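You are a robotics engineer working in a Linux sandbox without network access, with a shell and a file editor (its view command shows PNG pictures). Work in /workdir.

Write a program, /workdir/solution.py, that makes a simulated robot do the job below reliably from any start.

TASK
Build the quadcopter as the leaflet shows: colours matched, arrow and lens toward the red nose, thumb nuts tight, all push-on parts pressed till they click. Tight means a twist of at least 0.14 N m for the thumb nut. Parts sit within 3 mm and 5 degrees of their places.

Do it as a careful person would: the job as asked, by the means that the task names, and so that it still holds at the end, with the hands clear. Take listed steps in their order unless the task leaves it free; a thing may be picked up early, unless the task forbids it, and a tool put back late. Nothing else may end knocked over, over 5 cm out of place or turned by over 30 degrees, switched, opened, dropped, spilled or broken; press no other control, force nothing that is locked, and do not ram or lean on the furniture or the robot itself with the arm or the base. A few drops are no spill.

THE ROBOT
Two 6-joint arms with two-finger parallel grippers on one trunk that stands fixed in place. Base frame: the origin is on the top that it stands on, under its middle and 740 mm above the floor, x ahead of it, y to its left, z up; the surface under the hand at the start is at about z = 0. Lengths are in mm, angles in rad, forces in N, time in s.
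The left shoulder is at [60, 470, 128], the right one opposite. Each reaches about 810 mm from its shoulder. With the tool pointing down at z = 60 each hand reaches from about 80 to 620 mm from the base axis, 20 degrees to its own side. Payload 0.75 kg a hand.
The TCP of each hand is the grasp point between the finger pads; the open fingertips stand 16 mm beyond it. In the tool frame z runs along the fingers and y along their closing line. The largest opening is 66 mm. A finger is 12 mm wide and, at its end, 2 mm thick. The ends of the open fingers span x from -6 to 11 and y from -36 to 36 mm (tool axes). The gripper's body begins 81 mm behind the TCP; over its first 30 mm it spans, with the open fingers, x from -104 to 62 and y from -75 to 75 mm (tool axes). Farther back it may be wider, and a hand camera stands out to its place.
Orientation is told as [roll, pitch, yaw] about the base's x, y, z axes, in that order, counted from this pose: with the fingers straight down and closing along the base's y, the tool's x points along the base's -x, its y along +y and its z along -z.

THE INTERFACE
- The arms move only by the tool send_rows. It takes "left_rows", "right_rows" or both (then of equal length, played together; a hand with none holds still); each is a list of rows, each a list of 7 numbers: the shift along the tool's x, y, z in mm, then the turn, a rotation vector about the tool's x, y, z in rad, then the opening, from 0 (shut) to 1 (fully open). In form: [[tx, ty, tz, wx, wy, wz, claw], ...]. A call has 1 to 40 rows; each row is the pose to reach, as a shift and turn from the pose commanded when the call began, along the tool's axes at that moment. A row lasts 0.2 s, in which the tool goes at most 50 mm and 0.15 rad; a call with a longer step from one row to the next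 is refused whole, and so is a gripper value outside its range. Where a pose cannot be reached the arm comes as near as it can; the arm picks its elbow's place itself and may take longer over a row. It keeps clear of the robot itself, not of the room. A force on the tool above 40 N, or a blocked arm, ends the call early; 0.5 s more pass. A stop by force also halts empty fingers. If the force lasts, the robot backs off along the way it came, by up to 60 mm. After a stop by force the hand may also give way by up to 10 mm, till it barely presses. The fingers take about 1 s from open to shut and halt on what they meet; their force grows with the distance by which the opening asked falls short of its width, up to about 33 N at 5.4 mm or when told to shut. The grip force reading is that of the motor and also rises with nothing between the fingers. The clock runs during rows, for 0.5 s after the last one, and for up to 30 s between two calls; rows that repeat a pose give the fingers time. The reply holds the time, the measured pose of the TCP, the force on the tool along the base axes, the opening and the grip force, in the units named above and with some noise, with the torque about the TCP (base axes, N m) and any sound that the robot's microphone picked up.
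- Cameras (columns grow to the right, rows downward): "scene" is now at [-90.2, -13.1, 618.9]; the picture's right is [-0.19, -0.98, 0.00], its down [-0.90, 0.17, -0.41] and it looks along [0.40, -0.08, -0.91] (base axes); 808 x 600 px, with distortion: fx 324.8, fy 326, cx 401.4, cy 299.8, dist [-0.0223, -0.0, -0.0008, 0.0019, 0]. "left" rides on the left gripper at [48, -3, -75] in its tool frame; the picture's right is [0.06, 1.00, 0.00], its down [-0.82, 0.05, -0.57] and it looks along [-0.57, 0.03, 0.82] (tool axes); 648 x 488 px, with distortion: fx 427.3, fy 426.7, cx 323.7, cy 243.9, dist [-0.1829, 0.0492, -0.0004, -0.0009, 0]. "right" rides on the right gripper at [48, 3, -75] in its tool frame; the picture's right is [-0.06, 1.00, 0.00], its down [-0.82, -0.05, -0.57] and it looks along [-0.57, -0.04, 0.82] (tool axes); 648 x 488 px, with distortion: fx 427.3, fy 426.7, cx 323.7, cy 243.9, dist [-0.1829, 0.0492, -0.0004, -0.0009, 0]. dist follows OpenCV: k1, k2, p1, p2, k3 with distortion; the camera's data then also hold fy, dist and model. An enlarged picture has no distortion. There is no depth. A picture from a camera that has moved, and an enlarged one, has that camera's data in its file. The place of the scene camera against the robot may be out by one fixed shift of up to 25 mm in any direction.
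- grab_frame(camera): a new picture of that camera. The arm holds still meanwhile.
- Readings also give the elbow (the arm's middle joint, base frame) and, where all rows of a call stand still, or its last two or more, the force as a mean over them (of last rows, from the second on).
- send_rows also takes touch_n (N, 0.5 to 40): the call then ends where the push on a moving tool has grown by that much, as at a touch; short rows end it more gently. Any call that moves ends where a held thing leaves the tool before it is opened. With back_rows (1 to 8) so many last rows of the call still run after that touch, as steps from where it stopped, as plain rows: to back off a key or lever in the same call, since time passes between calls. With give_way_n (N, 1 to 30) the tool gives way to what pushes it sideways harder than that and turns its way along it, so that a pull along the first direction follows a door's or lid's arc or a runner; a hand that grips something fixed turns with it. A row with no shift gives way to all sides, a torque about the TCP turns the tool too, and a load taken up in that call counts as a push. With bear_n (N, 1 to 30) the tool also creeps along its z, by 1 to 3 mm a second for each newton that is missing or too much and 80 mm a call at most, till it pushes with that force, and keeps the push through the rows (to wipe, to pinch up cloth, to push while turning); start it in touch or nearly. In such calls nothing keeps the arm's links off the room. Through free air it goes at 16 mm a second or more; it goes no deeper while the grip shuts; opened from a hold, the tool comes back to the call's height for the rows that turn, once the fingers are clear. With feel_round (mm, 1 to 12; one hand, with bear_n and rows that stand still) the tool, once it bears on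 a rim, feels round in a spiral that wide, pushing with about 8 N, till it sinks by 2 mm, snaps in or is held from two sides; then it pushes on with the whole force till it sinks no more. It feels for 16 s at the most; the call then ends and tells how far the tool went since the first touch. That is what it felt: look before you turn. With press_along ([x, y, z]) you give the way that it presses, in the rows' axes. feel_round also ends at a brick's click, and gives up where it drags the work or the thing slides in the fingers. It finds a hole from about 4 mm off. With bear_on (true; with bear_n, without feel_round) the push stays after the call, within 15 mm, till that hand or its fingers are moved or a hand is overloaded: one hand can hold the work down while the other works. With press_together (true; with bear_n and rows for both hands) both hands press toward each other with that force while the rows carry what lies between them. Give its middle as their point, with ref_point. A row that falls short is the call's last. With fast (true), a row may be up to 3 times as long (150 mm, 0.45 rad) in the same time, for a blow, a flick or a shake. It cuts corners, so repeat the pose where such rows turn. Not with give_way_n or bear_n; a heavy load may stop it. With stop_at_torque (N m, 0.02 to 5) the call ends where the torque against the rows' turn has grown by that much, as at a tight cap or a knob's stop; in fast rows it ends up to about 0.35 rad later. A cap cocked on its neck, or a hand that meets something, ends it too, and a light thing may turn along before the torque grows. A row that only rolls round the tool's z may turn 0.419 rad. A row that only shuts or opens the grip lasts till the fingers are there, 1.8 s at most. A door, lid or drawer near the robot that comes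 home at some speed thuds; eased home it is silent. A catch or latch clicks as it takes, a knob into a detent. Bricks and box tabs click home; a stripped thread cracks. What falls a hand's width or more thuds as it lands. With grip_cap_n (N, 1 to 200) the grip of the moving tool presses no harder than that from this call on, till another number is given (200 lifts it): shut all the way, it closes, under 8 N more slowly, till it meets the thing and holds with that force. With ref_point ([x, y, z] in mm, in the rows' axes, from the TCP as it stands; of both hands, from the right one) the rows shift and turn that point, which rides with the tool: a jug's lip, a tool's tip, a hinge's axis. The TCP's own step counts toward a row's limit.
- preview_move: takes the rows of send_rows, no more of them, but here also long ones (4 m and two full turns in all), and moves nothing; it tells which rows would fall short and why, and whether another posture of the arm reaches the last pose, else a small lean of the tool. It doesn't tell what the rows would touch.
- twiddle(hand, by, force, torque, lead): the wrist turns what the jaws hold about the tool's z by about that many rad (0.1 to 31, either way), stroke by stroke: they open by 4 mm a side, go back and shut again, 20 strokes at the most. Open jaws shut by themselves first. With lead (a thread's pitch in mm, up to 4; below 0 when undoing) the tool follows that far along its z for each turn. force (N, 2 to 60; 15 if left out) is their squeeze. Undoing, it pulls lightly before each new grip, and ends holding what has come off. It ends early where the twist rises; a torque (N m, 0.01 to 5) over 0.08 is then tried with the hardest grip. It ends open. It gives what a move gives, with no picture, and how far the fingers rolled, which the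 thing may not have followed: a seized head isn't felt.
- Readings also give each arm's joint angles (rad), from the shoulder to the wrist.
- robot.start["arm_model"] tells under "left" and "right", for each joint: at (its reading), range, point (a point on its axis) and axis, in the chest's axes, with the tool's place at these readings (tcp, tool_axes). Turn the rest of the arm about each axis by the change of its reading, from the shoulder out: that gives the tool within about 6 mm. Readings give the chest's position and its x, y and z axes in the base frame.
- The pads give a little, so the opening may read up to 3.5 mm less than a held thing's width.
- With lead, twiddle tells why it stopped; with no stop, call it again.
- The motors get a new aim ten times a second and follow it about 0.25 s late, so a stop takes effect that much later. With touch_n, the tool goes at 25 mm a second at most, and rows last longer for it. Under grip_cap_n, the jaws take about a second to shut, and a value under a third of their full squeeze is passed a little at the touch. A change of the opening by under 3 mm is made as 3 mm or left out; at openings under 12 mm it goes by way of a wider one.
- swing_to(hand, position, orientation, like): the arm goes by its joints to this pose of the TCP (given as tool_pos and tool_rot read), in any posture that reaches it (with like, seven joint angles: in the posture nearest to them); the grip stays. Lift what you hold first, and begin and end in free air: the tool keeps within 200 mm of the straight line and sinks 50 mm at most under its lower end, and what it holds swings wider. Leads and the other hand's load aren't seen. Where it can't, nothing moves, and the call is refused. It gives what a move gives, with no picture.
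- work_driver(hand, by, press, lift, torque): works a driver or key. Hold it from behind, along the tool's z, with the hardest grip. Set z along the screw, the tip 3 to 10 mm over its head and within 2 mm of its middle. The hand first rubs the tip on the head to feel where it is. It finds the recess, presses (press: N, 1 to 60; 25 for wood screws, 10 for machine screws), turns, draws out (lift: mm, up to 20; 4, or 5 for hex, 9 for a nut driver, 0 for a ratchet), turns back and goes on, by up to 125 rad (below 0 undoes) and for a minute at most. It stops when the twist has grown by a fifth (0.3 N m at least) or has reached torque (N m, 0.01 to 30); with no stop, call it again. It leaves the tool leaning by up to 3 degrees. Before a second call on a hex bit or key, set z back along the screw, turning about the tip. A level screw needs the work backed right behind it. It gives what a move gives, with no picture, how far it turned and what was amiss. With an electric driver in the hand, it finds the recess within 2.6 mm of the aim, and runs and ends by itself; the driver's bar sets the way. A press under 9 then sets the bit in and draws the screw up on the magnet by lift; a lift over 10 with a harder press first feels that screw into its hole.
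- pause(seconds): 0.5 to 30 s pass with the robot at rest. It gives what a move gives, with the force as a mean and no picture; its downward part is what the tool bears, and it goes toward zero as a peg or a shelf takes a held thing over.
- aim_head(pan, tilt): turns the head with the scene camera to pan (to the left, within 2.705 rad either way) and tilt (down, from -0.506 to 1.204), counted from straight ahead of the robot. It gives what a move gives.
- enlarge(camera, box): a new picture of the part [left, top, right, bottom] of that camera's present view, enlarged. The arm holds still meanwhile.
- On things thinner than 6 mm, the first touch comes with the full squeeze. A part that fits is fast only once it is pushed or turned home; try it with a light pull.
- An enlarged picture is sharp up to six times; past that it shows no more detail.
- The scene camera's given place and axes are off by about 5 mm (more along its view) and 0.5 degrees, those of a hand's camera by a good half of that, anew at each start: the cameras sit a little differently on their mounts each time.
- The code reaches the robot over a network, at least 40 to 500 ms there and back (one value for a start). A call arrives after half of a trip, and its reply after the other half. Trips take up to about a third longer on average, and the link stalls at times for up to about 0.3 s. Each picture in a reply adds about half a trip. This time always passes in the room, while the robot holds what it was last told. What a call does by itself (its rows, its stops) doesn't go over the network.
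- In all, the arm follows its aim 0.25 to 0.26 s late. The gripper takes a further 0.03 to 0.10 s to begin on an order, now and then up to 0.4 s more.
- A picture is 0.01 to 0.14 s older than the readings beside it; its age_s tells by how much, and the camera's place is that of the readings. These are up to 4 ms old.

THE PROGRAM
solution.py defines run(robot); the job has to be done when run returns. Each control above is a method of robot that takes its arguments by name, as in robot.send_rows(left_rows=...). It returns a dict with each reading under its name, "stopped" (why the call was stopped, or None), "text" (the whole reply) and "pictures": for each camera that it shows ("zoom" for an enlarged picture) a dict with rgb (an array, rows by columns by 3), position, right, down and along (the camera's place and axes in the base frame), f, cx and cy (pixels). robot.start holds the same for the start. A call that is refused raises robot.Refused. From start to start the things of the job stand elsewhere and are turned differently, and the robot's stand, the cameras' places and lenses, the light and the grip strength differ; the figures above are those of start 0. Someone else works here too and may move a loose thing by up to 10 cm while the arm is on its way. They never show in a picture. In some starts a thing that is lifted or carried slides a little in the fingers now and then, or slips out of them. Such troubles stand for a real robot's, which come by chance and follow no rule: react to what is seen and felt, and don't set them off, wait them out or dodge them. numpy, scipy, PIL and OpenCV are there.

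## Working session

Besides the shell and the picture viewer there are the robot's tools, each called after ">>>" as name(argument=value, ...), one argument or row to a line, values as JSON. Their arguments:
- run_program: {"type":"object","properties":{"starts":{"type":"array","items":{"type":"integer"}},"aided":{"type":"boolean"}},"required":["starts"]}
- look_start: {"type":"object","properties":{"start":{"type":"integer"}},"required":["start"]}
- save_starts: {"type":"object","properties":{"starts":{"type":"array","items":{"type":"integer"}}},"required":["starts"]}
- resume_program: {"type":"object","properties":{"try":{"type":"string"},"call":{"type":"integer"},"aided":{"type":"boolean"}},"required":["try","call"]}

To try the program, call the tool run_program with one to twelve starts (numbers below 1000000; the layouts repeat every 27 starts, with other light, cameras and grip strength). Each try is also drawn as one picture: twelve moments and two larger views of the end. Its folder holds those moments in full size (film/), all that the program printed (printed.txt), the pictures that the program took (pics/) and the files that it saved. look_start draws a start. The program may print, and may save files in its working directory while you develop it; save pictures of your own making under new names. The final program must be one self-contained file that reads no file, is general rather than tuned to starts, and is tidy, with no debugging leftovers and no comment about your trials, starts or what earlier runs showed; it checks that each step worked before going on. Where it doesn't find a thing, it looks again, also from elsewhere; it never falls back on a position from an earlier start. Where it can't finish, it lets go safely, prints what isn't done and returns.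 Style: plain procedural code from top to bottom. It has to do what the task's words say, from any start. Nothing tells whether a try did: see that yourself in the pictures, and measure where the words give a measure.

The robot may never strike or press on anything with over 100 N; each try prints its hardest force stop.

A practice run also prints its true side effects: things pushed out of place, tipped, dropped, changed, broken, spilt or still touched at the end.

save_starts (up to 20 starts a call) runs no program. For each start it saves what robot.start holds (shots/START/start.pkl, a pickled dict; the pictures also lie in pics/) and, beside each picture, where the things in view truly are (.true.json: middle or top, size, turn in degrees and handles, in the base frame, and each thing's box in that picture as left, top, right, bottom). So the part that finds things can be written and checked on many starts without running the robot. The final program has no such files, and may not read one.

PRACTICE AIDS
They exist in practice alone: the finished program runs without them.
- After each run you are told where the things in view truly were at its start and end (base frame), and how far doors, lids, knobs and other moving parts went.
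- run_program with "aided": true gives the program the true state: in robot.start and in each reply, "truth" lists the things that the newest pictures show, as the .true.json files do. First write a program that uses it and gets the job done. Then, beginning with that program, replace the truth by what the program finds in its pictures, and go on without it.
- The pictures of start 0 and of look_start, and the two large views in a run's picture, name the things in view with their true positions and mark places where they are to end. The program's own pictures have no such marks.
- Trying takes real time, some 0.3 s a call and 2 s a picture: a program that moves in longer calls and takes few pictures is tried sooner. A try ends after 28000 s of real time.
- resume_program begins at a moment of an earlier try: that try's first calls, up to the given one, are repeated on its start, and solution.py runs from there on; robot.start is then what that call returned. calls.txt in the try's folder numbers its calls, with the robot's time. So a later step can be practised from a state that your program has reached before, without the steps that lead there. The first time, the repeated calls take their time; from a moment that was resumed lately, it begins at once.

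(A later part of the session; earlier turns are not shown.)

```bash
cd /workdir/dev; sed -n 1050,1560p src.py
```

```text
def sink(w, hand, point, way, stride=2.0):
    """Moves the tool's point by way without correcting, so that what it meets can guide it."""
    start = apply(true_tool(w, hand), point)
    shares = np.linspace(0, 1, int(np.clip(norm(way) / stride, 1, 30)) + 2)[1:]
    aims = shifts_to(w, hand, point, start + shares[:, None] * way)
    return send(w, hand, aims + aims[-1:], free=False)


def pressing(w, hand, point, force):
    """The command under which the tool, held up at its point where it is, presses down with this force."""
    joints = joint_reading(w, hand)
    levers = -(lever(tool_reading(w, hand)[:3, :3] @ point) @ jacobian(hand, joints))[2] / 1000
    middle, half = play(hand, joints)
    return links(hand, joints + middle + levers * force / JOINT_STIFFNESS + half * np.clip(levers * force, -1, 1))[6]


def press(w, hand, point, force):
    """Goes over gently to pressing straight down with the force; none lets go of the push."""
    start, step = w["aim"][hand], gap(w["aim"][hand], pressing(w, hand, point, force))
    aims = [nudged(start, step * share) for share in np.linspace(0, 1, int(norm(step[:3]) / 4) + 3)[1:]]
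    return send(w, hand, aims + aims[-1:] * 2, free=False)


def wrist_of(hand, tool):
    return tool[:3, 3] - WRIST_TO_TCP * tool[:3, 2] - SHOULDER[hand]


def within_reach(hand, tool, span=596.0):
    """The tool drawn toward the shoulder as far as the arm's length demands."""
    wrist = wrist_of(hand, tool)
    excess = norm(wrist[:2]) - np.sqrt(span ** 2 - wrist[2] ** 2)
    return shift(-max(excess, 0) * level(wrist)) @ tool


def lifted(hand, tool):
    return attainable(hand, within_reach(hand, shift(0, 0, max(TRAVEL_HEIGHT - tool[2, 3], 0)) @ tool), tool)


def in_the_clear(hand, tool):
    """The nearest pose where the hand can swing and roll clear of the pole, the leaflet and its own base."""
    x, y, _ = wrist_of(hand, tool)
    waist, reach = np.arctan2(y, x), np.hypot(x, y)
    around = shift(SHOULDER[hand])
    return attainable(hand, around @ turn(0, 0, np.clip(waist, -1.2, 1.2)) @ shift(np.clip(reach, 240, 420) - reach)
                      @ turn(0, 0, -waist) @ inv(around) @ tool, tool)


def travel(w, hand, goal, opening=None):
    """Takes the tool up, across and down to a true pose."""
    start, end = w["aim"][hand], reading_for(w, hand, goal)
    stops = [start, lifted(hand, start), lifted(hand, end)]
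    if norm(gap(start, end) * (1, 1, 0, 200, 200, 200)) > 90:
        stops[2:2] = [in_the_clear(hand, stop) for stop in stops[1:]]
    aims = [aim for k, (a, b) in enumerate(zip(stops, stops[1:])) if norm(a - b) > 0.01 for aim in leg(hand, a, b, k == 0)]
    last = aim_to_reach(w, hand, goal, joints_for(hand, stops[-1]))
    follow(w, hand, aims + leg(hand, stops[-1], last, True), opening)


def station(hand, inward, reach, height, tilt=0.0, roll=0.0):
    """A pose by the waist's turn toward the middle, the distance from the shoulder and the lean outward."""
    side = 1 if hand == "right" else -1
    return (shift(*SHOULDER[hand][:2]) @ turn(0, 0, side * inward) @ shift(reach, 0, height) @ turn(0, -tilt, 0)
            @ FINGERS_DOWN @ turn(0, 0, -side * roll))


def bend_elbow(w, hand):
    """Draws in an arm that is stretched so far that rows could fold its elbow the wrong way."""
    if w["reply"][hand + "_joint angles"][3] < 0.45:
        goal = station(hand, 0.6, 330, 260)
        waist, shoulder, elbow, _, wrist, _ = joints_for(hand, goal).tolist()
        take_reply(w, hand, w["robot"].swing_to(hand=hand, position=goal[:3, 3].tolist(), orientation=[0.0, 0.0, waist],
                                                like=[-waist, shoulder, 0.0, elbow, 0.0, wrist, 0.0]), True)
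        say('swung', w["reply"][hand + "_joint angles"])  #D


def park(w, hand):
    goal = station(hand, 0, 280, 260)
    if tool_reading(w, hand)[2, 3] > 230 and norm(tool_reading(w, hand)[:3, 3] - goal[:3, 3]) > 50:
        follow(w, hand, leg(hand, w["aim"][hand], goal, False))
    elif norm(tool_reading(w, hand)[:3, 3] - goal[:3, 3]) > 50:
        travel(w, hand, goal)


def make_room_for(w, hand):
    park(w, HANDS[1 - HANDS.index(hand)])


# ---------------------------------------------------------------- planning

CELL, CORNER_OF_MAP, MAP_SIZE = 2.0, np.array([-160.0, -840.0]), (840, 500)
LEAFLET_GRID = np.stack(np.meshgrid(np.arange(400, 700, 6.0), np.arange(-360, 361, 6.0), 0.0), -1)[:, :, 0]
LEAFLET_HEIGHT, LEAFLET_LEAN = 270.0, 0.42
POLE, ROOM = (20.0, 0.0), 14.0
# points on the gripper, and how far the robot keeps them from the axis of the arm's base
FLANKS, OFF_BASE = [(0, 0, -30), *product((-20, 20), (-80, 80), [-70])], np.array([158, 103, 103, 103, 103])
# how much more a strained posture counts at a seat than on the table
SEAT_CARE = 2.5
# per kind: where the fingertips go (x, z), the width between them, and the turns of the hand that will do
ROUND = np.arange(12) * PI / 6
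GRIPS = dict(body=(0, 2, 59.6, (0, PI)), arm=(17.8, 1.5, 18.1, (0, PI)), deck=(4, 4.8, 35.7, (0, PI)),
             nut=(0, 5, 19.6, ROUND), controller=(0, 6.5, 30, ROUND[::3]), canopy=(0, 5, 42, ROUND[::3]),
             battery=(0, 13, 30, (0, PI)), camera=(0, 8, 20, (0, PI)), antenna=(0, 37, 13.7, ROUND),
             propeller=(0, 3, 14.9, (0, PI, 0.35, -0.35, PI + 0.35, PI - 0.35)))
# where a tipped part is pinched (x, z, width) to turn it upright, with the fingers closing along its x or its y
ENDWISE = dict(arm=(MOTOR_REACH, 21, 25.9), propeller=(0, 16.5, 14.4), camera=(4.6, 14, 29.2))
SIDEWAYS = dict(nut=(0, 8, 19.6), antenna=(0, 41, 13.7), camera=(0, 11, 20))


def note_free_mat(w, shot):
    """Marks the mat that a picture shows at the back of the table; the leaflet stands on the rest."""
    seen = apply(inv(shot["camera"]), LEAFLET_GRID)
    rays = np.clip(seen[..., :2] / np.maximum(seen[..., 2:], 1), -1.3, 1.3)
    pixels = (to_pixels(shot["pics"][0], rays) / 2).astype(np.float32)
    w["free"] |= cv2.remap(shot["mat"].astype(np.uint8), pixels, None, cv2.INTER_NEAREST)


def cells(points):
    return np.clip(np.round((points[..., :2] - CORNER_OF_MAP) / CELL), 0, np.array(MAP_SIZE[::-1]) - 1).astype(np.int32)


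def height_maps(w, *but):
    """The heights of all that stands on the table, widened by a small, a middling and a large margin."""
    heights = np.zeros(MAP_SIZE, np.float32)
    shapes = [apply(part["pose"], s["points"]) for part in lying(w, *but) for s in part["solids"]]
    shapes += [drum(56, 0, 30, *POLE), drum(34, 0, 900, *POLE)]
    shapes += [drum(r, 0, z, *SHOULDER[hand][:2]) for hand in HANDS for r, z in ((104, 25), (70, 200))]
    for points in sorted(shapes, key=lambda points: points[:, 2].max()):
        cv2.fillConvexPoly(heights, cv2.convexHull(cells(points)), float(points[:, 2].max()))
    covered = 1 - cv2.morphologyEx(w["free"], cv2.MORPH_OPEN, np.ones((3, 3)))
    covered = cv2.morphologyEx(covered, cv2.MORPH_OPEN, np.ones((25, 9)))
    covered[:, 36::-1] = np.cumprod(covered[:, 36::-1], 1)
    covered *= covered[:, [36]]
    col, row = cells(LEAFLET_GRID).transpose(2, 0, 1)
    leaflet = np.zeros_like(heights)
    leaflet[row, col] = np.minimum(np.cumsum(covered, 1) * 6 / LEAFLET_LEAN, LEAFLET_HEIGHT) * covered
    heights = np.maximum(heights, cv2.dilate(leaflet, np.ones((11, 11))))
    return np.array([cv2.dilate(heights, cv2.getStructuringElement(cv2.MORPH_ELLIPSE, (n, n))) for n in (3, 7, 15)])


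@cache
def hand_points(opening):
    """Points on the fingers, and on the rail, camera block and wrist as they sweep on the approach, in the tool's frame."""
    grid = np.mgrid[0:1:4j, 0:1:2j, 0:1:12j].reshape(3, -1).T
    low, high = np.array([(-1, 0, 16), (9.5, 2, 16)]), np.array([(-28, 0, -60), (24, 50, -60)])
    across = np.c_[grid[:, :2], np.zeros(len(grid))]
    tip, root = (ends[0] + across * (ends[1] - ends[0]) for ends in (low, high))
    finger = tip + (root - tip) * grid[:, 2:] ** 1.5 + (0, opening / 2, 0)
    boxes = [np.mgrid[x0:x1:6j, -y:y:7j, z0:z1:3j].reshape(3, -1).T
             for x0, x1, y, z0, z1 in ((-34, 34, 78, -62, -185), (-104, -34, 26, -70, -195), (34, 62, 24, -70, -175),
                                       (-35, 35, 35, -160, -305))]
    return np.vstack([finger, finger * (1, -1, 1), *boxes])


def strain(hand, tool):
    """What a pose costs the arm: nothing in the middle of its range, infinitely much beyond it."""
    wrist, joints = wrist_of(hand, tool), joints_for(hand, tool)
    room, reach = np.minimum(joints - JOINT_LOW, JOINT_HIGH - joints), norm(wrist[:2])
    to_pole = POLE - SHOULDER[hand][:2]
    past_pole = norm(to_pole - wrist[:2] * np.clip(to_pole @ wrist[:2] / reach ** 2, 0, 1))
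    if norm(wrist) > 594 or room.min() < 0.12 or joints[4] < 0.3 or abs(joints[3]) > 2 or reach < 178 or past_pole < 90:
        return np.inf
    off_base = (norm(apply(tool, FLANKS)[:, :2] - SHOULDER[hand][:2], axis=1) - OFF_BASE).min()
    excess = np.array([(norm(wrist) - 520) / 50, (norm(wrist) - 555) / 14, (230 - reach) / 30, (130 - past_pole) / 20,
                       (10 - off_base) / 5])
    return (np.maximum(excess, 0) ** 2).sum() + max(0.4 - room.min(), 0) * 4


def crowding(maps, points):
    """What it costs that the points come near other things."""
    col, row = cells(points).T
    touching, close, near = (maps[:, row, col] > points[:, 2]).any(1)
    return np.inf if touching or points[:, 2].min() < 0.4 else 3 * close + 0.7 * near


def is_upright(pose):
    return pose[2, 2] > 0.9


def is_endwise(part, hold):
    return part["kind"] in ENDWISE and abs(hold[0, 1]) > 0.8


def pinch_of(part, hold):
    """Where this hold pinches the part (x, z), and how wide the part is there."""
    return (ENDWISE if is_endwise(part, hold) else GRIPS)[part["kind"]][:3]


def turning_holds(part, pose, loose):
    """The ways to take a tipped part, leaning so that the opposite lean turns it toward upright; loose ones needn't."""
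    down, found = -pose[2, :3], []
    cants = (0, 0.14, -0.14, 0.28, -0.28) if loose and part["kind"] not in ("camera", "propeller") else (0,)
    for pinches, axis in ((ENDWISE, np.eye(3)[0]), (SIDEWAYS, np.eye(3)[1])):
        if part["kind"] not in pinches or abs(down @ axis) > 0.3:
            continue
        x, z, _ = pinches[part["kind"]]
        plumb = np.eye(4)
        plumb[:3, :3] = np.c_[unit(np.cross(axis, down)), axis, unit(down - axis * (down @ axis))]
        for lean, side, yaw, cant in product((0.79, 0.92, 0.66, 0.3, 0.02), (1, -1), (0, PI), cants):
            hold = shift(x, 0, z) @ turn(0, 0, cant) @ plumb @ turn(0, side * lean, 0) @ turn(0, 0, yaw) @ shift(2 * UP - TIP)
            if lean > 0.6 and hold[2, 2] < down[2] - 0.15:
                found.append((abs(lean - 0.79) + 10 * abs(cant) + 0.5 * (hold[:3, 0] @ down > 0), hold))
            elif loose and (lean > 0.1 or side > 0):
                found.append((1 + 2 * lean + 10 * abs(cant), hold))
    return found


def holds(part, pose, loose):
    """The ways to take a part: (cost, the tool's pose in the part's frame); loose ones do for carrying only."""
    if not is_upright(pose):
        return turning_holds(part, pose, loose)
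    x, z, width, yaws = GRIPS[part["kind"]]
    cants, found = (0, 0.14, -0.14, 0.28, -0.28) if loose else (0,), []
    leans = (0, 0.17, -0.17, 0.35, -0.35, 0.55, -0.55)[:7 if loose else 1 if part["kind"] == "nut" else 5]
    for yaw, lean, cant in product(yaws, leans, cants):
        rise = 5 * abs(lean) + (width / 2 + 8) * abs(cant)
        height = max(z, 1.5 + rise) if loose else z + rise
        cost = 12 * lean ** 2 + 2 * abs(lean) + 25 * abs(cant) + (part["kind"] == "propeller") * abs(np.sin(yaw))
        if height + (width / 2) * abs(cant) < min(top_of(part), 9 if part["kind"] in ("arm", "deck", "body") else 99) - 1:
            found.append((cost, shift(x, 0, height) @ turn(0, 0, yaw) @ turn(cant, lean, 0) @ FINGERS_DOWN @ shift(-TIP)))
    return found


def clear_opening(part, hold):
    return min(pinch_of(part, hold)[2] + 13, FULL_OPENING)


def pose_cost(maps, hand, tool, points, care=1.0):
    cost = care * strain(hand, tool)
    return cost + crowding(maps, apply(tool, points)) if cost < np.inf else cost


def takings(maps, part, pose, loose):
    """The feasible ways to take a part at this pose: (cost, hand, hold), the cheapest first."""
    ways = []
    for cost, hold in holds(part, pose, loose):
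        points = hand_points(clear_opening(part, hold))
        for hand in HANDS:
            tried = sum(np.exp(-2 * norm(gap(hold, failed)[3:])) for other, failed in part["failed"] if other == hand)
            ways.append((cost + 2 * tried + pose_cost(maps, hand, pose @ hold, points), hand, hold))
    return sorted((way for way in ways if way[0] < np.inf), key=lambda way: way[0])


def carryings(maps, part, ways, goals, care=1.0):
    """Each of these takings with each goal that it can bring the part to: (cost, hand, hold, goal)."""
    plans = [(cost + pose_cost(maps, hand, goal @ hold, hand_points(pinch_of(part, hold)[2] + 5), care), hand, hold, goal)
             for cost, hand, hold in ways for goal in goals]
    return sorted((plan for plan in plans if plan[0] < np.inf), key=lambda plan: plan[0])


def direct_plans(maps, part, pose, goals):
    """The ways to bring a part from this pose straight to one of its seats."""
    return carryings(maps, part, takings(maps, part, pose, False)[:16], goals, SEAT_CARE) if is_upright(pose) else []


def least_cost(maps, part, goals, hands=HANDS):
    """What it costs at best to put the part on its seat, if it could be held in any way."""
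    ways = [(cost, hand, hold) for cost, hold in holds(part, np.eye(4), False) for hand in hands]
    plans = carryings(maps, part, ways, goals[:4], SEAT_CARE)
    return plans[0][0] if plans else np.inf


def seats(kind, corner):
    """The poses in the body's frame that a part of this kind may end in."""
    if kind in TRAYS:
        seat = shift(TRAYS[kind], 0, DECK_TOP)
    elif kind == "deck":
        seat = shift(0, 0, DECK_TOP - 4)
    else:
        x, z = dict(arm=(0, 8), nut=(0, DECK_TOP), propeller=(MOTOR_REACH, 36.2))[kind]
        seat = CORNERS[corner] @ shift(STUD_CIRCLE + x, 0, z)
    yaws = dict(nut=ROUND, antenna=ROUND, propeller=ROUND, canopy=ROUND[::3], battery=(0, PI)).get(kind, (0,))
    return [seat @ turn(0, 0, yaw) for yaw in yaws]


def stretch(hand, places):
    """A rough cost of working at these places."""
    reach = norm(np.asarray(places)[..., :2] - SHOULDER[hand][:2], axis=-1)
    return (np.maximum(reach - 470, 0) / 60) ** 2 + (np.maximum(250 - reach, 0) / 40) ** 2


def footprint(site, points):
    """How far the points on the table lie outside the finished drone at this site."""
    x, y = np.abs(apply(inv(site), points)[..., :2]).T
    along = np.clip((x + y) / 2, 0, 78)
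    return np.minimum(np.hypot(x - along, y - along) - 14, np.hypot(np.maximum(x - 72, 0), y) - 26)


def corners_of(part):
    return apply(part["pose"], np.vstack([s["points"][::3] for s in part["solids"]]))


def apart(part, other):
    return norm(corners_of(part)[:, None, :2] - corners_of(other)[None, :, :2], axis=2).min()


def clearance(site, kind, points, extra):
    """The room between the points and the drone at this site, which may swing round a little as its nuts come tight."""
    margin = 20 + extra * (1 + (kind == "propeller"))
    return np.minimum(footprint(site, points), footprint(site @ turn(0, 0, -0.018 * extra), points)) - margin


def on_site(site, part, extra=0.0):
    return clearance(site, part["kind"], corners_of(part), extra).min() < 0


def site_cost(site):
    """How awkward the drone is to work on there."""
    motors = np.array([apply(site @ corner, (STUD_CIRCLE + MOTOR_REACH, 0, 0)) for corner in CORNERS])
    studs = np.array([apply(site @ corner, (STUD_CIRCLE, 0, 0)) for corner in CORNERS])
    places = np.vstack([motors, studs, apply(site, [(x, 0, 0) for x in set(TRAYS.values())])])
    near_pole = np.maximum(np.repeat([135, 170, 135], 4) - norm(places[:, :2] - POLE, axis=1), 0) / 15
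    either = np.minimum(*(stretch(hand, places) for hand in HANDS))
    return (near_pole ** 2).sum() + either.sum() + 0.25 * sum(stretch(hand, places).sum() for hand in HANDS)


def choose_site(w):
    """The place to build the drone: in reach of both hands and with little to clear away."""
    sites = [w["body"]["pose"]] + [shift(x, y) @ turn(0, 0, yaw) for x in range(190, 261, 14) for y in range(-45, 46, 15)
                                   for yaw in np.arange(24) * PI / 12]
    costs = np.array([site_cost(site) for site in sites]) - 1.5 * (np.arange(len(sites)) == 0)
    return sites[min(np.argsort(costs)[:200],
                     key=lambda k: costs[k] + 1.2 * sum(on_site(sites[k], part, ROOM) for part in lying(w, w["body"])))]


def free_spots(w, maps, part, start, hands, onward):
    """A few roomy spots on the table for one of the hands to lay the part on; onward: each hand's cost at the seat."""
    spots = np.mgrid[110:470:20, -400:401:20, 0:1].reshape(3, -1).T.astype(float)
    col, row = cells(spots).T
    room = cv2.distanceTransform((maps[0] == 0).astype(np.uint8), cv2.DIST_L2, 3)[row, col] * CELL
    site = w["body"]["pose"] if w["body"].get("built") else w["site"]
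    room = np.minimum(room, clearance(site, part["kind"], spots, ROOM) + 10) - min(part["radius"], 60)
    cost = (np.min([stretch(hand, spots) for hand in hands], 0) + np.maximum(35 - room, 0) ** 2 / 200
            + np.min([2 * stretch(hand, spots) + min(onward[hand], 99) for hand in HANDS], 0)
            + norm(spots - start, axis=1) / 600 + np.where(room < 10, np.inf, 0))
    chosen = []
    while len(chosen) < 5 and cost.min() < np.inf:
        chosen.append(spots[cost.argmin()])
        cost[norm(spots - chosen[-1], axis=1) < 50] = np.inf
    return chosen


def layings(part, spot):
    """The part on the spot, turned various ways: resting as it did, or else more upright."""
    rests = [rest for rest in part["rests"] if rest[2, 2] > part["rest"][2, 2] + 0.15] + [part["rest"]]
    return [shift(spot) @ turn(0, 0, yaw) @ rest for rest in rests for yaw in np.arange(8) * PI / 4]


def onward_cost(maps, part, pose, goals):
    """What it will cost to bring a part on from this pose to its seat; for a tipped one, turning it up comes first."""
    plans = direct_plans(maps, part, pose, goals) if is_upright(pose) else takings(maps, part, pose, False)
    cost = min(plans[0][0], 40) if plans else 40
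    return cost if is_upright(part["pose"]) else cost / 4 + 15 * (not is_upright(pose)) + 15 * (pose[2, 2] < -0.5)


def relay_plans(w, maps, part, goals):
    """The ways to lay a part down elsewhere, with what the rest of its way would cost added."""
    ways, plans = takings(maps, part, part["pose"], True), []
    ways = ways[:8] + [way for way in ways[8:] if abs(way[2][2, 2]) < 0.97][:12]
    onward = {hand: least_cost(maps, part, goals, [hand]) for hand in HANDS}
    for spot in free_spots(w, maps, part, part["pose"][:3, 3], {hand for _, hand, _ in ways}, onward) if ways else []:
        for pose in layings(part, spot):
            for cost, *plan in carryings(maps, part, ways, [pose])[:1]:
                plans.append((cost + onward_cost(maps, part, pose, goals), *plan))
    return sorted(plans, key=lambda plan: plan[0])


# ---------------------------------------------------------------- looking for parts

# waist's turn toward the middle, distance from the shoulder, lean outward
LOOKOUTS = [(-0.26, 420, 0.61), (0.44, 420, 0.61), (1.08, 430, 0.61), (1.36, 270, 0.61), (0.61, 260, 0.52), (-0.17, 260, 0.52)]


def expect_tipping(w, part):
    """From now on this part and its like are also looked for as they may lie after a fall."""
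    downs = LAID_OUT.get(part["kind"], [-UP]) + TIPPED.get(part["kind"], [])
    for twin in w["parts"]:
        if alike(twin, part):
            twin["rests"] = [resting(twin["solids"], down) for down in downs]


def lose(part, where):
    """Takes a part off the map, to be looked for from there outward."""
    part.update(place="table", pose=None, merit=0.0, last=where, sought=False)


def find_drone(w, shot):
    """Looks for the partly built drone around its last place."""
    body = w["body"]
    merit, pose, information = best_match(w, shot, body, all_turns(body, body["last"], body["rest"]), 140)
    if merit > 0.14:
        put_on_map(w, body, pose)
        learn(w, shot, body, pose, information)


def look_out(w, hand, goal):
    make_room_for(w, hand)
    if tool_reading(w, hand)[2, 3] < 230:
        park(w, hand)
    follow(w, hand, leg(hand, w["aim"][hand], goal, False), FULL_OPENING)
    shot = take_shot(w, hand)
    if w["body"].get("built") and w["body"]["pose"] is None:
        find_drone(w, shot)
    if not w["body"].get("built") or w["body"]["pose"] is not None:
        take_stock(w, shot)
    dbg_pic(shot, 'lookout', [(p["solids"], p["pose"]) for p in lying(w)])  #D
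    return shot


def lookouts(w, scatter=0.0):
    """The poses from which the free hands overlook the table; scatter varies them."""
    return [(hand, station(hand, inward + 0.08 * a, reach + 25 * b, 330 - 40 * abs(a), tilt, 2.85))
            for hand in HANDS if not w["held"][hand] for inward, reach, tilt in LOOKOUTS
            for a, b in [scatter * np.random.uniform(-1, 1, 2)]]


def survey(w):
    """Maps the whole table."""
    for hand in HANDS:
        bend_elbow(w, hand)
    for hand, goal in lookouts(w):
        note_free_mat(w, look_out(w, hand, goal))
    w["surveyed"] = True
    say('missing', [name_of(p) for p in w["parts"] if p["pose"] is None]); checkpoint(w, 'survey')  #D


def search(w, part):
    """Looks for a part that is not on the map, first near its last place; failing that, it may be on its seat."""
    part["sought"] = True
    for hand, goal in sorted(lookouts(w, 1.0), key=lambda lookout: norm(lookout[1][:2, 3] - part["last"][:2])):
        look_out(w, hand, goal)
        if part["pose"] is not None:
            return
    expect_tipping(w, part)
    if "ideal" in part and on_seat(w, part["kind"], part["corner"]) is None:
        part.update(place="drone", seat=part["ideal"])
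        rebuild_drone(w)
    raise Setback(f"the {name_of(part)} is not to be seen on the table")


def overlook(w, hand, part, tool):
    """A pose drawn back from the tool's at a part, and aside where there is room, so that the camera sees all of it."""
    view = (tool @ w["mount"][hand])[:3, 2]
    too_flat = max(np.arccos(-view[2]) - 1.0, 0)
    steeper = tool @ shift(TIP) @ turn(0, too_flat, 0) @ shift(-TIP)
    back = attainable(hand, within_reach(hand, steeper @ shift(0, 0, -75)), tool, 0.1)
    aside = within_reach(hand, shift(min(0.6 * part["radius"], 50) * level(tool[:3, 0])) @ back, 590)
    return aside if pose_cost(height_maps(w), hand, aside, hand_points(FULL_OPENING)) < 4 else back


def look_at(w, hand, part):
    return take_shot(w, hand, middle_of(part), part["radius"] + 14)


def shows_boss(shot, nut, pose):
    """Whether the ring of a nut's underside is to be seen where this pose has it."""
    boss = [s for s in nut["solids"] if s["colour"] == "boss"]
    return fit(shot["pics"][1:], shot["camera"], boss, pose, [0.3] * 3 + [0.001] * 3, reaches=(6, 4))[1] > 0.15


def confirm(w, shot, part):
    """Makes sure from nearby that a part lies as the map has it; else corrects the map and gives up the move."""
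    where, raised = middle_of(part), part["pose"][2, 3] > part["rest"][2, 3] + 3
    if len(part["rests"]) > 1 and part["kind"] != "antenna": w["about"] = part; dump(w, shot, 'tipped')  #D
    merit, pose = 1.0, part["pose"]
    if not raised and not part.get("built"):
        matches = [best_match(w, shot, part, all_turns(part, where, rest), 25, part["pose"]) for rest in part["rests"]]
        if part["kind"] == "nut" and len(matches) > 1 and matches[-1][0]:
            del matches[0 if shows_boss(shot, part, matches[-1][1]) else -1]
        merit, pose, information = max(matches, key=lambda match: match[0])
    if merit > 0.15:
        if norm(apply(pose, part["middle"]) - where) > 14 or not turned_alike(part, pose, part["pose"]):
            put_on_map(w, part, pose)
            learn(w, shot, part, pose, information)
            raise Setback(f"the {name_of(part)} lies otherwise than it did")
        if raised:
            observe(w, shot, w["body"])
        else:
            doubt(w, part, [3, 3, 0, 0, 0, 0.05])
        if observe(w, shot, part, 0 if raised else 15):
            return
    lose(part, where)
    if part is not w["body"]:
        take_stock(w, shot)
    raise Setback(f"the {name_of(part)} is not where it was")


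# ---------------------------------------------------------------- handling

def squared(part, grip):
    """The grip as the flat fingers allow it: the gripped faces parallel to them and midway between them."""
    x, z, _ = pinch_of(part, inv(grip))
    across = grip[:3, :3] @ part["across"]
    pinch = apply(grip, (x, 0, z))
    return shift(pinch * (1, 0, 1)) @ turn(np.cross(across, (0, 1, 0))) @ shift(-pinch) @ grip


def fit_grip(w, shot, part, least):
    """Measures how the held part sits in the fingers, also if it has slid or tipped there.

    Against a poor background the grip is left as it was, so long as it shows with the least quality asked.
    """
    others, results = in_the_way(w, shot, part, shot["tool"]), []
    swivel = 0.08 if part["kind"] == "propeller" or is_endwise(part, inv(part["grip"])) else 0.005
    for slide, tip in product((0, 5, 10), (0, 0.2, -0.2, 0.5, -0.5)):
        spread = [4 if results else 2, 0.3, 4, swivel if abs(part["grip"][2, 2]) < 0.85 else 0.005, 0.12, swivel]
        pose = shot["tool"] @ shift(TIP) @ turn(0, tip, 0) @ shift(slide * UP - TIP) @ squared(part, part["grip"])
        found = fit(shot["pics"][:1], shot["camera"], part["solids"], pose, spread, others, (20, 10, 5), shot["tool"])[0]
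        found, quality, count, _ = fit(shot["pics"], shot["camera"], part["solids"], found, spread, others, (8, 4), shot["tool"], pose)
        grip = inv(shot["tool"]) @ found
```

```bash
cd /workdir/dev; sed -n 1560,1950p src.py
```

```text
        grip = inv(shot["tool"]) @ found
        change = gap(part["grip"] @ shift(part["middle"]), grip @ shift(part["middle"]))
        unlikely = max(norm(change[:3]) + 25 * norm(change[3:]) - 3, 0)
        results.append((quality * min(1, count / 20) / (1 + 0.025 * unlikely), grip))
        if results[0][0] > 0.45:
            break
    merit, grip = max(results, key=lambda result: result[0])
    say('grip', name_of(part), 'q', merit, len(results), 'change', deg(gap(part["grip"], grip)), 'open', w["reply"][shot["hand"] + "_opening"])  #D
    if len(results) > 1 or norm(gap(part["grip"], grip)[:3]) > 2 or part["kind"] == "battery": dump(w, shot, 'grip')  #D
    if merit > 0.3:
        part["grip"] = grip
    elif results[0][0] < least:
        raise Setback(f"the {name_of(part)} is not made out in the fingers")


def gripping(w, hand, width):
    return -4.5 < w["reply"][hand + "_opening"] - width < 2.5


def pick(w, hand, part, hold):
    """Takes a part and lifts it."""
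    make_room_for(w, hand)
    part["failed"].append((hand, hold))
    if len(part["failed"]) > 2:
        expect_tipping(w, part)
    travel(w, hand, overlook(w, hand, part, part["pose"] @ hold), FULL_OPENING)
    shot = look_at(w, hand, part)
    dbg_pic(shot, 'look1', [(part["solids"], part["pose"])])  #D
    confirm(w, shot, part)
    for other in lying(w, part):
        if norm(middle_of(other) - middle_of(part)) < 130 and in_view(shot, middle_of(other)):
            observe(w, shot, other, 0 if other is w["body"] else 10)
    clear = 8 + min(16 - apply(inv(hold), part["solids"][0]["points"])[:, 2].min(), 22) if is_upright(part["pose"]) else 25
    move_to(w, hand, part["pose"] @ hold @ shift(0, 0, -clear - 14), clear_opening(part, hold))
    move_to(w, hand, part["pose"] @ hold @ shift(0, 0, -clear))
    shot = look_at(w, hand, part)
    dbg_pic(shot, 'look2', [(part["solids"], part["pose"])])  #D
    if not is_upright(part["pose"]): dump(w, shot, 'tipped2')  #D
    if not observe(w, shot, part, least=0.35 if is_upright(part["pose"]) else 0.25):
        raise Setback(f"the {name_of(part)} is not where it was")
    steer(w, hand, TIP, part["pose"] @ hold, 0.9, 5)
    set_jaws(w, hand, 0)
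    say('closed', w["reply"][hand + "_opening"], w["reply"][hand + "_grasp_force"], deg(gap(true_tool(w, hand), part["pose"] @ hold)))  #D
    if not gripping(w, hand, pinch_of(part, hold)[2]):
        raise Setback(f"the fingers missed the {name_of(part)}")
    tool = true_tool(w, hand)
    part["across"] = level(hold[:3, 1])
    part["grip"] = squared(part, inv(tool) @ part["pose"])
    part.update(pose=None, place="hand")
    w["held"][hand] = part
    if at_its_seat(w, hand) and is_caught(w, hand):
        part["fast"] = part["kind"] not in (*LAID_ON, "nut")
        count_as_on(w, hand)
        raise Setback(f"the {name_of(part)} holds on to the drone")
    move_to(w, hand, within_reach(hand, shift(0, 0, 45) @ tool))
    shot = take_shot(w, hand, apply(true_tool(w, hand) @ part["grip"], part["middle"]), part["radius"] + 8)
    dbg_pic(shot, 'held', [(part["solids"], shot["tool"] @ part["grip"])])  #D
    fit_grip(w, shot, part, 0.15)


def let_go(w, hand, rise):
    """Opens the fingers a little and draws them back."""
    w["held"][hand] = None
    if w["claw"][hand] == 0:
        set_jaws(w, hand, w["reply"][hand + "_opening"] + 8)
    tool = true_tool(w, hand)
    sink(w, hand, TIP, -25 * tool[:3, 2], 5)
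    move_to(w, hand, within_reach(hand, tool @ shift(0, 0, -rise)))


def set_down(w, hand, part, goal):
    """Lays the held part on the table and looks how it has come to lie."""
    travel(w, hand, within_reach(hand, shift(0, 0, 35) @ goal @ inv(part["grip"])))
    fit_grip(w, take_shot(w, hand), part, 0)
    tool = goal @ inv(part["grip"])
    move_to(w, hand, shift(0, 0, 12) @ tool)
    point = apply(part["grip"], part["middle"])
    steer(w, hand, point, shift(0, 0, 4) @ tool, 3, 8)
    sink(w, hand, point, -7 * UP)
    part.update(place="table", failed=[])
    put_on_map(w, part, true_tool(w, hand) @ part["grip"], (5, 5, 0.15, 0.003, 0.003, 0.1))
    let_go(w, hand, 55)
    move_to(w, hand, overlook(w, hand, part, tool), FULL_OPENING)
    shot = look_at(w, hand, part)
    dbg_pic(shot, 'down', [(part["solids"], part["pose"])])  #D
    confirm(w, shot, part)


def carry(w, part, plans):
    """Lays a part elsewhere on the table by the best of the plans; with none, it makes room around the part."""
    if not plans:
        neighbours = [other for other in lying(w, part, w["body"]) if apart(part, other) < 45]
        options = [(relay_plans(w, height_maps(w, other), other, goals_of(w, other)), other)
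                   for other in sorted(neighbours, key=lambda other: apart(part, other))[:3]]
        plans, part = next((option for option in options if option[0]), ([], part))
    if not plans:
        raise Setback(f"no way is found to move the {name_of(part)}")
    _, hand, hold, goal = plans[0]
    say('===== carry', name_of(part), round(plans[0][0], 1), hand, middle_of(part), goal[:2, 3])  #D
    pick(w, hand, part, hold)
    set_down(w, hand, part, goal)


# ---------------------------------------------------------------- fitting parts to the drone

# per kind: how far above its seat it first meets the drone, and below what height it has gone on
ENTRY = dict(arm=(20.8, 2.2), deck=(11.8, 2.2), nut=(7.8, 5.3), controller=(4.5, 3.2), canopy=(5, 3.6), battery=(10, 5),
             camera=(4.5, 3.2), antenna=(8.4, 5.5), propeller=(8, 4.5))
LAID_ON = ("arm", "deck")
STRAYED = 5.5
BESIDE = [(0, 0), (0, 0), (1, 1), (-1, -1), (1, -1), (-1, 1)]


def fitted(w, *but):
    return [part for part in w["parts"] if part["place"] == "drone" and not any(part is other for other in but)]


def on_seat(w, kind, corner):
    return next((part for part in fitted(w) if (part["kind"], part["corner"]) == (kind, corner)), None)


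def base_of(w, part):
    """The part that carries this one's seat, if that is not the body."""
    if part["kind"] == "propeller":
        return on_seat(w, "arm", part["corner"])
    return on_seat(w, "deck", None) if part["kind"] in TRAYS else None


def rebuild_drone(w):
    """Makes the body's model that of the drone as far as it is built."""
    solids = [solid(apply(part["seat"], s["points"]), s["colour"]) for part in fitted(w) for s in part["solids"]]
    w["body"].update(bulk(w["body"]["bare"] + solids), built=bool(solids))


def fit_on_drone(w, shot, part, seat, spread, reaches=(8, 4)):
    """Measures where a part sits on the drone, starting from this seat; gives that and the fit's quality."""
    body = w["body"]
    others = [(body["bare"], body["pose"]), *((other["solids"], body["pose"] @ other["seat"]) for other in fitted(w, part)),
              *in_the_way(w, shot, body, body["pose"])]
    pose = body["pose"] @ seat
    found = fit(shot["pics"][:1], shot["camera"], part["solids"], pose, spread, others, reaches)[0]
    found, quality, count, _ = fit(shot["pics"], shot["camera"], part["solids"], found, spread, others, (6, 4), prior=pose)
    return inv(body["pose"]) @ found, quality * min(1, count / 20)


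def settle(w, part, seat):
    """Notes where a part sits within the play of its holes, and how high while it is not yet home."""
    off, laid_on = inv(part["ideal"]) @ seat, part["kind"] in LAID_ON
    slack, height = 0.8 if laid_on else 1.5, 0 if laid_on or part["fast"] else max(off[2, 3], 0)
    part["seat"] = part["ideal"] @ shift(*np.clip(off[:2, 3], -slack, slack), height) @ turn(0, 0, yaw_of(off))
    rebuild_drone(w)


def watch_drone(w, shot):
    """Finds the drone near its place on the map, or else takes it off the map."""
    body = w["body"]
    if observe(w, shot, body):
        return
    dump(w, shot, 'nodrone')  #D
    pivot = shift(shot["tool"][:3, 3])
    turned = [pivot @ turn(0, 0, yaw) @ inv(pivot) @ body["pose"] for yaw in np.arange(-4, 5) * 0.12]
    put_on_map(w, body, best_match(w, shot, body, turned, 25)[1], spread=(3, 3, 0.15, 0.003, 0.003, 0.03))
    remainder = TERMS[shot["hand"]][20:]
    w["cov"][remainder, remainder] += (4 * ERROR_SPREAD[20:]) ** 2
    if observe(w, shot, body, least=0.15):
        return
    lose(body, middle_of(body))
    raise Setback("the drone is not where it was")


def target_of(w, part, base_seat=None):
    """Where the part has to go, given how the part that carries it sits."""
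    base = base_of(w, part)
    if base is None:
        return w["body"]["pose"] @ part["ideal"]
    return w["body"]["pose"] @ (base["seat"] if base_seat is None else base_seat) @ inv(base["ideal"]) @ part["ideal"]


def sight_seat(w, hand, part, close=True):
    """Looks at the held part and its seat in one picture; gives the seat's pose."""
    between = (target_of(w, part)[:3, 3] + apply(true_tool(w, hand) @ part["grip"], part["middle"])) / 2
    shot = take_shot(w, hand, between if close else None, part["radius"] + 22)
    fit_grip(w, shot, part, 0.15 * close)
    before = inv(shot["camera"]) @ target_of(w, part)  #D
    watch_drone(w, shot)
    base, seat = base_of(w, part), None
    if base is not None:
        seat, quality = fit_on_drone(w, shot, base, base["seat"], [0.6, 0.6, 0.3, 0.004, 0.004, 0.02], (6, 3))
        say('base', quality, deg(gap(base["seat"], seat)))  #D
        seat = seat if quality > 0.25 else base["seat"]
        settle(w, base, seat)
    say('seat moved', deg(gap(shot["camera"] @ before, target_of(w, part, seat))))  #D
    dbg_pic(shot, 'seat', [(w["body"]["solids"], w["body"]["pose"]), (part["solids"], shot["tool"] @ part["grip"])])  #D
    return target_of(w, part, seat)


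def vantage(w, hand, part, target):
    """A pose above and near the seat from which the camera sees enough of the drone past the held part."""
    body, pic, tool, choices = w["body"], w["lens"][hand], target @ inv(part["grip"]), []
    rise, maps = max(top_of(body) + 18 - target[2, 3], 30), height_maps(w)
    for x, y in np.mgrid[-70:71:35, -70:71:35].reshape(2, -1).T:
        pose = within_reach(hand, shift(x * level(tool[:3, 0]) + y * level(tool[:3, 1]) + rise * UP) @ tool, 585)
        view = inv(pose @ w["mount"][hand])
        hiding = [(fingers(GRIPS[part["kind"]][2]), view @ pose), (part["solids"], view @ pose @ part["grip"])]
        rim = outline(pic, body["solids"], view @ body["pose"], hiding, 12)
        inside = in_frame(pic, to_pixels(pic, rim["rays"]), 40)
        slopes = edge_slopes(view, body["pose"], rim["points"][inside], rim["normals"][inside], pic["f"])[2]
        cov = inv(slopes.T @ slopes + np.diag(1 / np.square([5, 5, 5, 0.02, 0.02, 0.1])))
        across = lever(target[:3, 3] - body["pose"][:3, 3])[:2]
        error = np.sqrt(np.trace(across @ cov @ across.T) + cov[5, 5] * min(part["radius"], 50) ** 2)
        choices.append((error + 0.002 * np.hypot(x, y) + 0.3 * min(pose_cost(maps, hand, pose, hand_points(40)), 20), pose))
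    return min(choices, key=lambda choice: choice[0])[1]


def sight_closely(w, hand, part, target, height):
    """Looks at the seat from this height over it; the deck, which hides the drone, goes a little aside for that."""
    tool = target @ inv(part["grip"])
    if part["kind"] == "deck":
        move_to(w, hand, shift(0, 0, 24) @ tool)
        move_to(w, hand, shift(30 * level(tool[:3, 0]) + 24 * UP) @ tool)
    elif height:
        move_to(w, hand, shift(0, 0, height) @ tool)
    return sight_seat(w, hand, part)


def line_up(w, hand, part):
    """Brings the held part to just over its seat; gives the seat's pose."""
    mouth = ENTRY[part["kind"]][0]
    over = vantage(w, hand, part, target_of(w, part))
    travel(w, hand, over)
    target = sight_seat(w, hand, part, close=False)
    tool = target @ inv(part["grip"])
    if norm(wrist_of(hand, tool)) > 599 or -tool[2, 2] < np.cos(0.12 if part["kind"] == "nut" else 0.55):
        raise Setback(f"the {name_of(part)} cannot reach its seat as it is held")
    move_to(w, hand, within_reach(hand, shift(0, 0, over[2, 3] - tool[2, 3]) @ tool))
    target = sight_closely(w, hand, part, target, mouth + 11)
    steer(w, hand, part["grip"][:3, 3], shift(0, 0, mouth + 2.5) @ target @ inv(part["grip"]), 0.7, 3)
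    say('at mouth', deg(gap(shift(0, 0, mouth + 2.5) @ target, true_tool(w, hand) @ part["grip"])))  #D
    return target


def height_over(w, hand, part, place):
    return (true_tool(w, hand) @ part["grip"])[2, 3] - place[2]


def circle(w, hand, point):
    """Circles lightly on the rim that holds the tool's point up, so that the part can drop in."""
    centre = apply(true_tool(w, hand), point) - 1.2 * UP
    places = [centre + radius * np.array([np.cos(a), np.sin(a), 0]) for radius in (2, 3, 4) for a in np.arange(6) * PI / 3]
    send(w, hand, shifts_to(w, hand, point, places + [centre] * 2), free=False)
    doubt(w, w["body"], [2, 2, 0, 0, 0, 0.03])


def lower(w, hand, part, place):
    """Lowers the part toward the place till it is held up; gives its height over the place, or infinity if it strays."""
    point, (mouth, enough), centre, circled = part["grip"][:3, 3], ENTRY[part["kind"]], place, False
    height = wanted = height_over(w, hand, part, place)
    while wanted > -3:
        wanted -= 1.7 if wanted < 6 or wanted > mouth - 4 else 3.5
        step_to(w, hand, point, centre + wanted * UP, free=wanted > mouth + 0.5)
        height = height_over(w, hand, part, place)
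        say('   lower', wanted, apply(true_tool(w, hand), point) - place)  #D
        if height - wanted > 2.6:
            press(w, hand, point, 4)
            before, height = height, height_over(w, hand, part, place)
            say('   nudge', apply(true_tool(w, hand), point) - place)  #D
            if before - height < 0.8:
                if circled or height < enough:
                    break
                circle(w, hand, point)
                say('   CIRCLE', apply(true_tool(w, hand), point) - place)  #D
                if height_over(w, hand, part, place) < height - 1:
                    centre = np.r_[apply(true_tool(w, hand), point)[:2], place[2]]
                circled = True
            wanted = height_over(w, hand, part, place)
    return height if norm((apply(true_tool(w, hand), point) - place)[:2]) < STRAYED else np.inf


def is_caught(w, hand):
    """Lifts the held part a little; if the drone comes up with it, lets both down again and tells so."""
    body, before, seat = w["body"], true_tool(w, hand), w["held"][hand]["ideal"]
    sink(w, hand, TIP, 10 * UP)
    shot = take_shot(w, hand)
    moved = shot["tool"] @ inv(before)
    fits = [refine(w, shot, body, pose, (4, 4, 4, 0.08, 0.08, 0.08)) for pose in (body["pose"], moved @ body["pose"])]
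    pose, quality, _ = max(fits, key=lambda found: found[1])
    rise, lift = ((other @ seat - body["pose"] @ seat)[2, 3] for other in (pose, moved @ body["pose"]))
    say('CAUGHT?', 'rise', rise, 'lift', lift, [f[1] for f in fits], deg(gap(body["pose"], pose)))  #D
    dump(w, shot, 'caught')  #D
    if quality < 0.2 or rise < max(0.6 * lift, 4):
        return False
    sink(w, hand, TIP, -(lift + 1) * UP)
    doubt(w, body, [3, 3, 0, 0, 0, 0.05])
    return True


def at_its_seat(w, hand):
    """Whether the held part is so near its seat that it may be caught there."""
    part = w["held"][hand]
    if "ideal" not in part or w["body"]["pose"] is None:
        return False
    off = gap(w["body"]["pose"] @ part["ideal"], true_tool(w, hand) @ part["grip"])
    return norm(off[:2]) < STRAYED and off[2] < ENTRY[part["kind"]][0] + 2


def count_as_on(w, hand):
    """Enters the held part as being on its seat."""
    part, w["held"][hand] = w["held"][hand], None
    part.update(place="drone", seat=shift(0, 0, 4.5 * (part["kind"] == "nut")) @ inv(w["body"]["pose"]) @ target_of(w, part))
    rebuild_drone(w)


def slide_on(w, hand, part, target):
    """Lowers the part onto its seat; where it is held up, it lifts it, looks again and tries beside."""
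    mouth, enough = ENTRY[part["kind"]]
    for x, y in BESIDE:
        height = lower(w, hand, part, apply(target, (x, y, 0)))
        say('ATTEMPT', name_of(part), (x, y), 'height', height)  #D
        if height < enough or is_caught(w, hand):
            return
        doubt(w, w["body"], [1.5, 1.5, 0, 0, 0, 0.02])
        target = sight_closely(w, hand, part, target, None)
        start = mouth if part["kind"] == "deck" else min(height, mouth)
        steer(w, hand, part["grip"][:3, 3], target @ shift(0, 0, start + 2.5) @ inv(part["grip"]), 0.8, 3)
    raise Setback(f"the {name_of(part)} does not go onto its seat")


def push_home(w, hand, forces, give, snaps):
    """Presses harder and harder till more snaps have been heard or the hand has sunk by give mm; tells if it snapped."""
    start = apply(true_tool(w, hand), TIP)[2]
    for force in forces:
        ran = press(w, hand, TIP, force)
        say('   pressed', force, apply(true_tool(w, hand), TIP)[2] - start, w["reply"][hand + "_wrist_force"])  #D
        if not ran or w["snaps"] > snaps or apply(true_tool(w, hand), TIP)[2] < start - give:
            break
    press(w, hand, TIP, 0)
    return w["snaps"] > snaps


def loosen(w, part):
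    """Counts a part that lies on the drone as loose again, so that it is taken off and put on anew."""
    pose = w["body"]["pose"] @ part["seat"]
    lose(part, apply(pose, part["middle"]))
    rebuild_drone(w)
    put_on_map(w, part, pose, spread=(2, 2, 2, 0.05, 0.05, 0.05))
    part["pose"] = pose


def check_seat(w, hand, part):
    """Looks whether a part sits on its seat, or on the way into it; if it doesn't, it counts as loose again."""
    body, kind = w["body"], part["kind"]
    doubt(w, body, [1.5, 1.5, 0, 0, 0, 0.02])
    shot = take_shot(w, hand, apply(body["pose"] @ part["seat"], part["middle"]), part["radius"] + 14)
    dbg_pic(shot, 'check', [(body["solids"], body["pose"])])  #D
    watch_drone(w, shot)
    if kind == "battery": dump(w, shot, 'check')  #D
    home, yaw = shift(0, 0, part["ideal"][2, 3] - part["seat"][2, 3]) @ part["seat"], 0.3 if kind == "propeller" else 0.05
    fits = [fit_on_drone(w, shot, part, shift(0, 0, height) @ home, [1, 1, 3, 0.05, 0.05, yaw], (14, 6))
            for height in (0, 3, 6)[:1 if part["fast"] else 3]]
    seat, quality = max(fits, key=lambda found: found[1] * (1.15 if found is fits[0] else 1))
    off = gap(home, seat)
    say('CHECK', name_of(part), part["fast"], 'q', quality, 'off seat', deg(off))  #D
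    height, tilt = (2.7, 0.07) if kind in LAID_ON else (ENTRY[kind][1] + 2.5, 0.12)
    if part["fast"] or quality > 0.3 and norm(off[:2]) < 2.7 and -2.7 < off[2] < height and norm(off[3:5]) < tilt:
        start = home if part["fast"] or kind in LAID_ON else shift(0, 0, off[2]) @ home
        settle(w, part, fit_on_drone(w, shot, part, start, [0.4, 0.4, 0.1, 0.002, 0.002, yaw / 2])[0])
        return
    dump(w, shot, 'unseated')  #D
    part["seat"] = seat
    loosen(w, part)
    if quality < 0.3 or off[2] <= -2.7:
        lose(part, part["last"])
        expect_tipping(w, part)
    raise Setback(f"the {name_of(part)} does not sit right")


def hover_over(w, part, height, opening):
    """Brings an empty hand over a part on the drone, with its fingertips at this height over the part's foot."""
    body, maps, points = w["body"], height_maps(w), hand_points(opening)
    ways = [(hand, shift(0, 0, height) @ turn(0, 0, yaw) @ FINGERS_DOWN @ shift(-TIP)) for hand in HANDS for yaw in ROUND]
    costs = [pose_cost(maps, hand, body["pose"] @ part["seat"] @ hold, points) for hand, hold in ways]
    if min(costs) == np.inf:
        raise Setback(f"the {name_of(part)} on the drone is out of reach")
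    hand, hold = ways[np.argmin(costs)]
    make_room_for(w, hand)
    travel(w, hand, shift(0, 0, 50) @ body["pose"] @ part["seat"] @ hold, FULL_OPENING)
    check_seat(w, hand, part)
    move_to(w, hand, shift(0, 0, 12) @ body["pose"] @ part["seat"] @ hold, opening)
    steer(w, hand, TIP, body["pose"] @ part["seat"] @ hold, 0.7, 4)
    return hand
```

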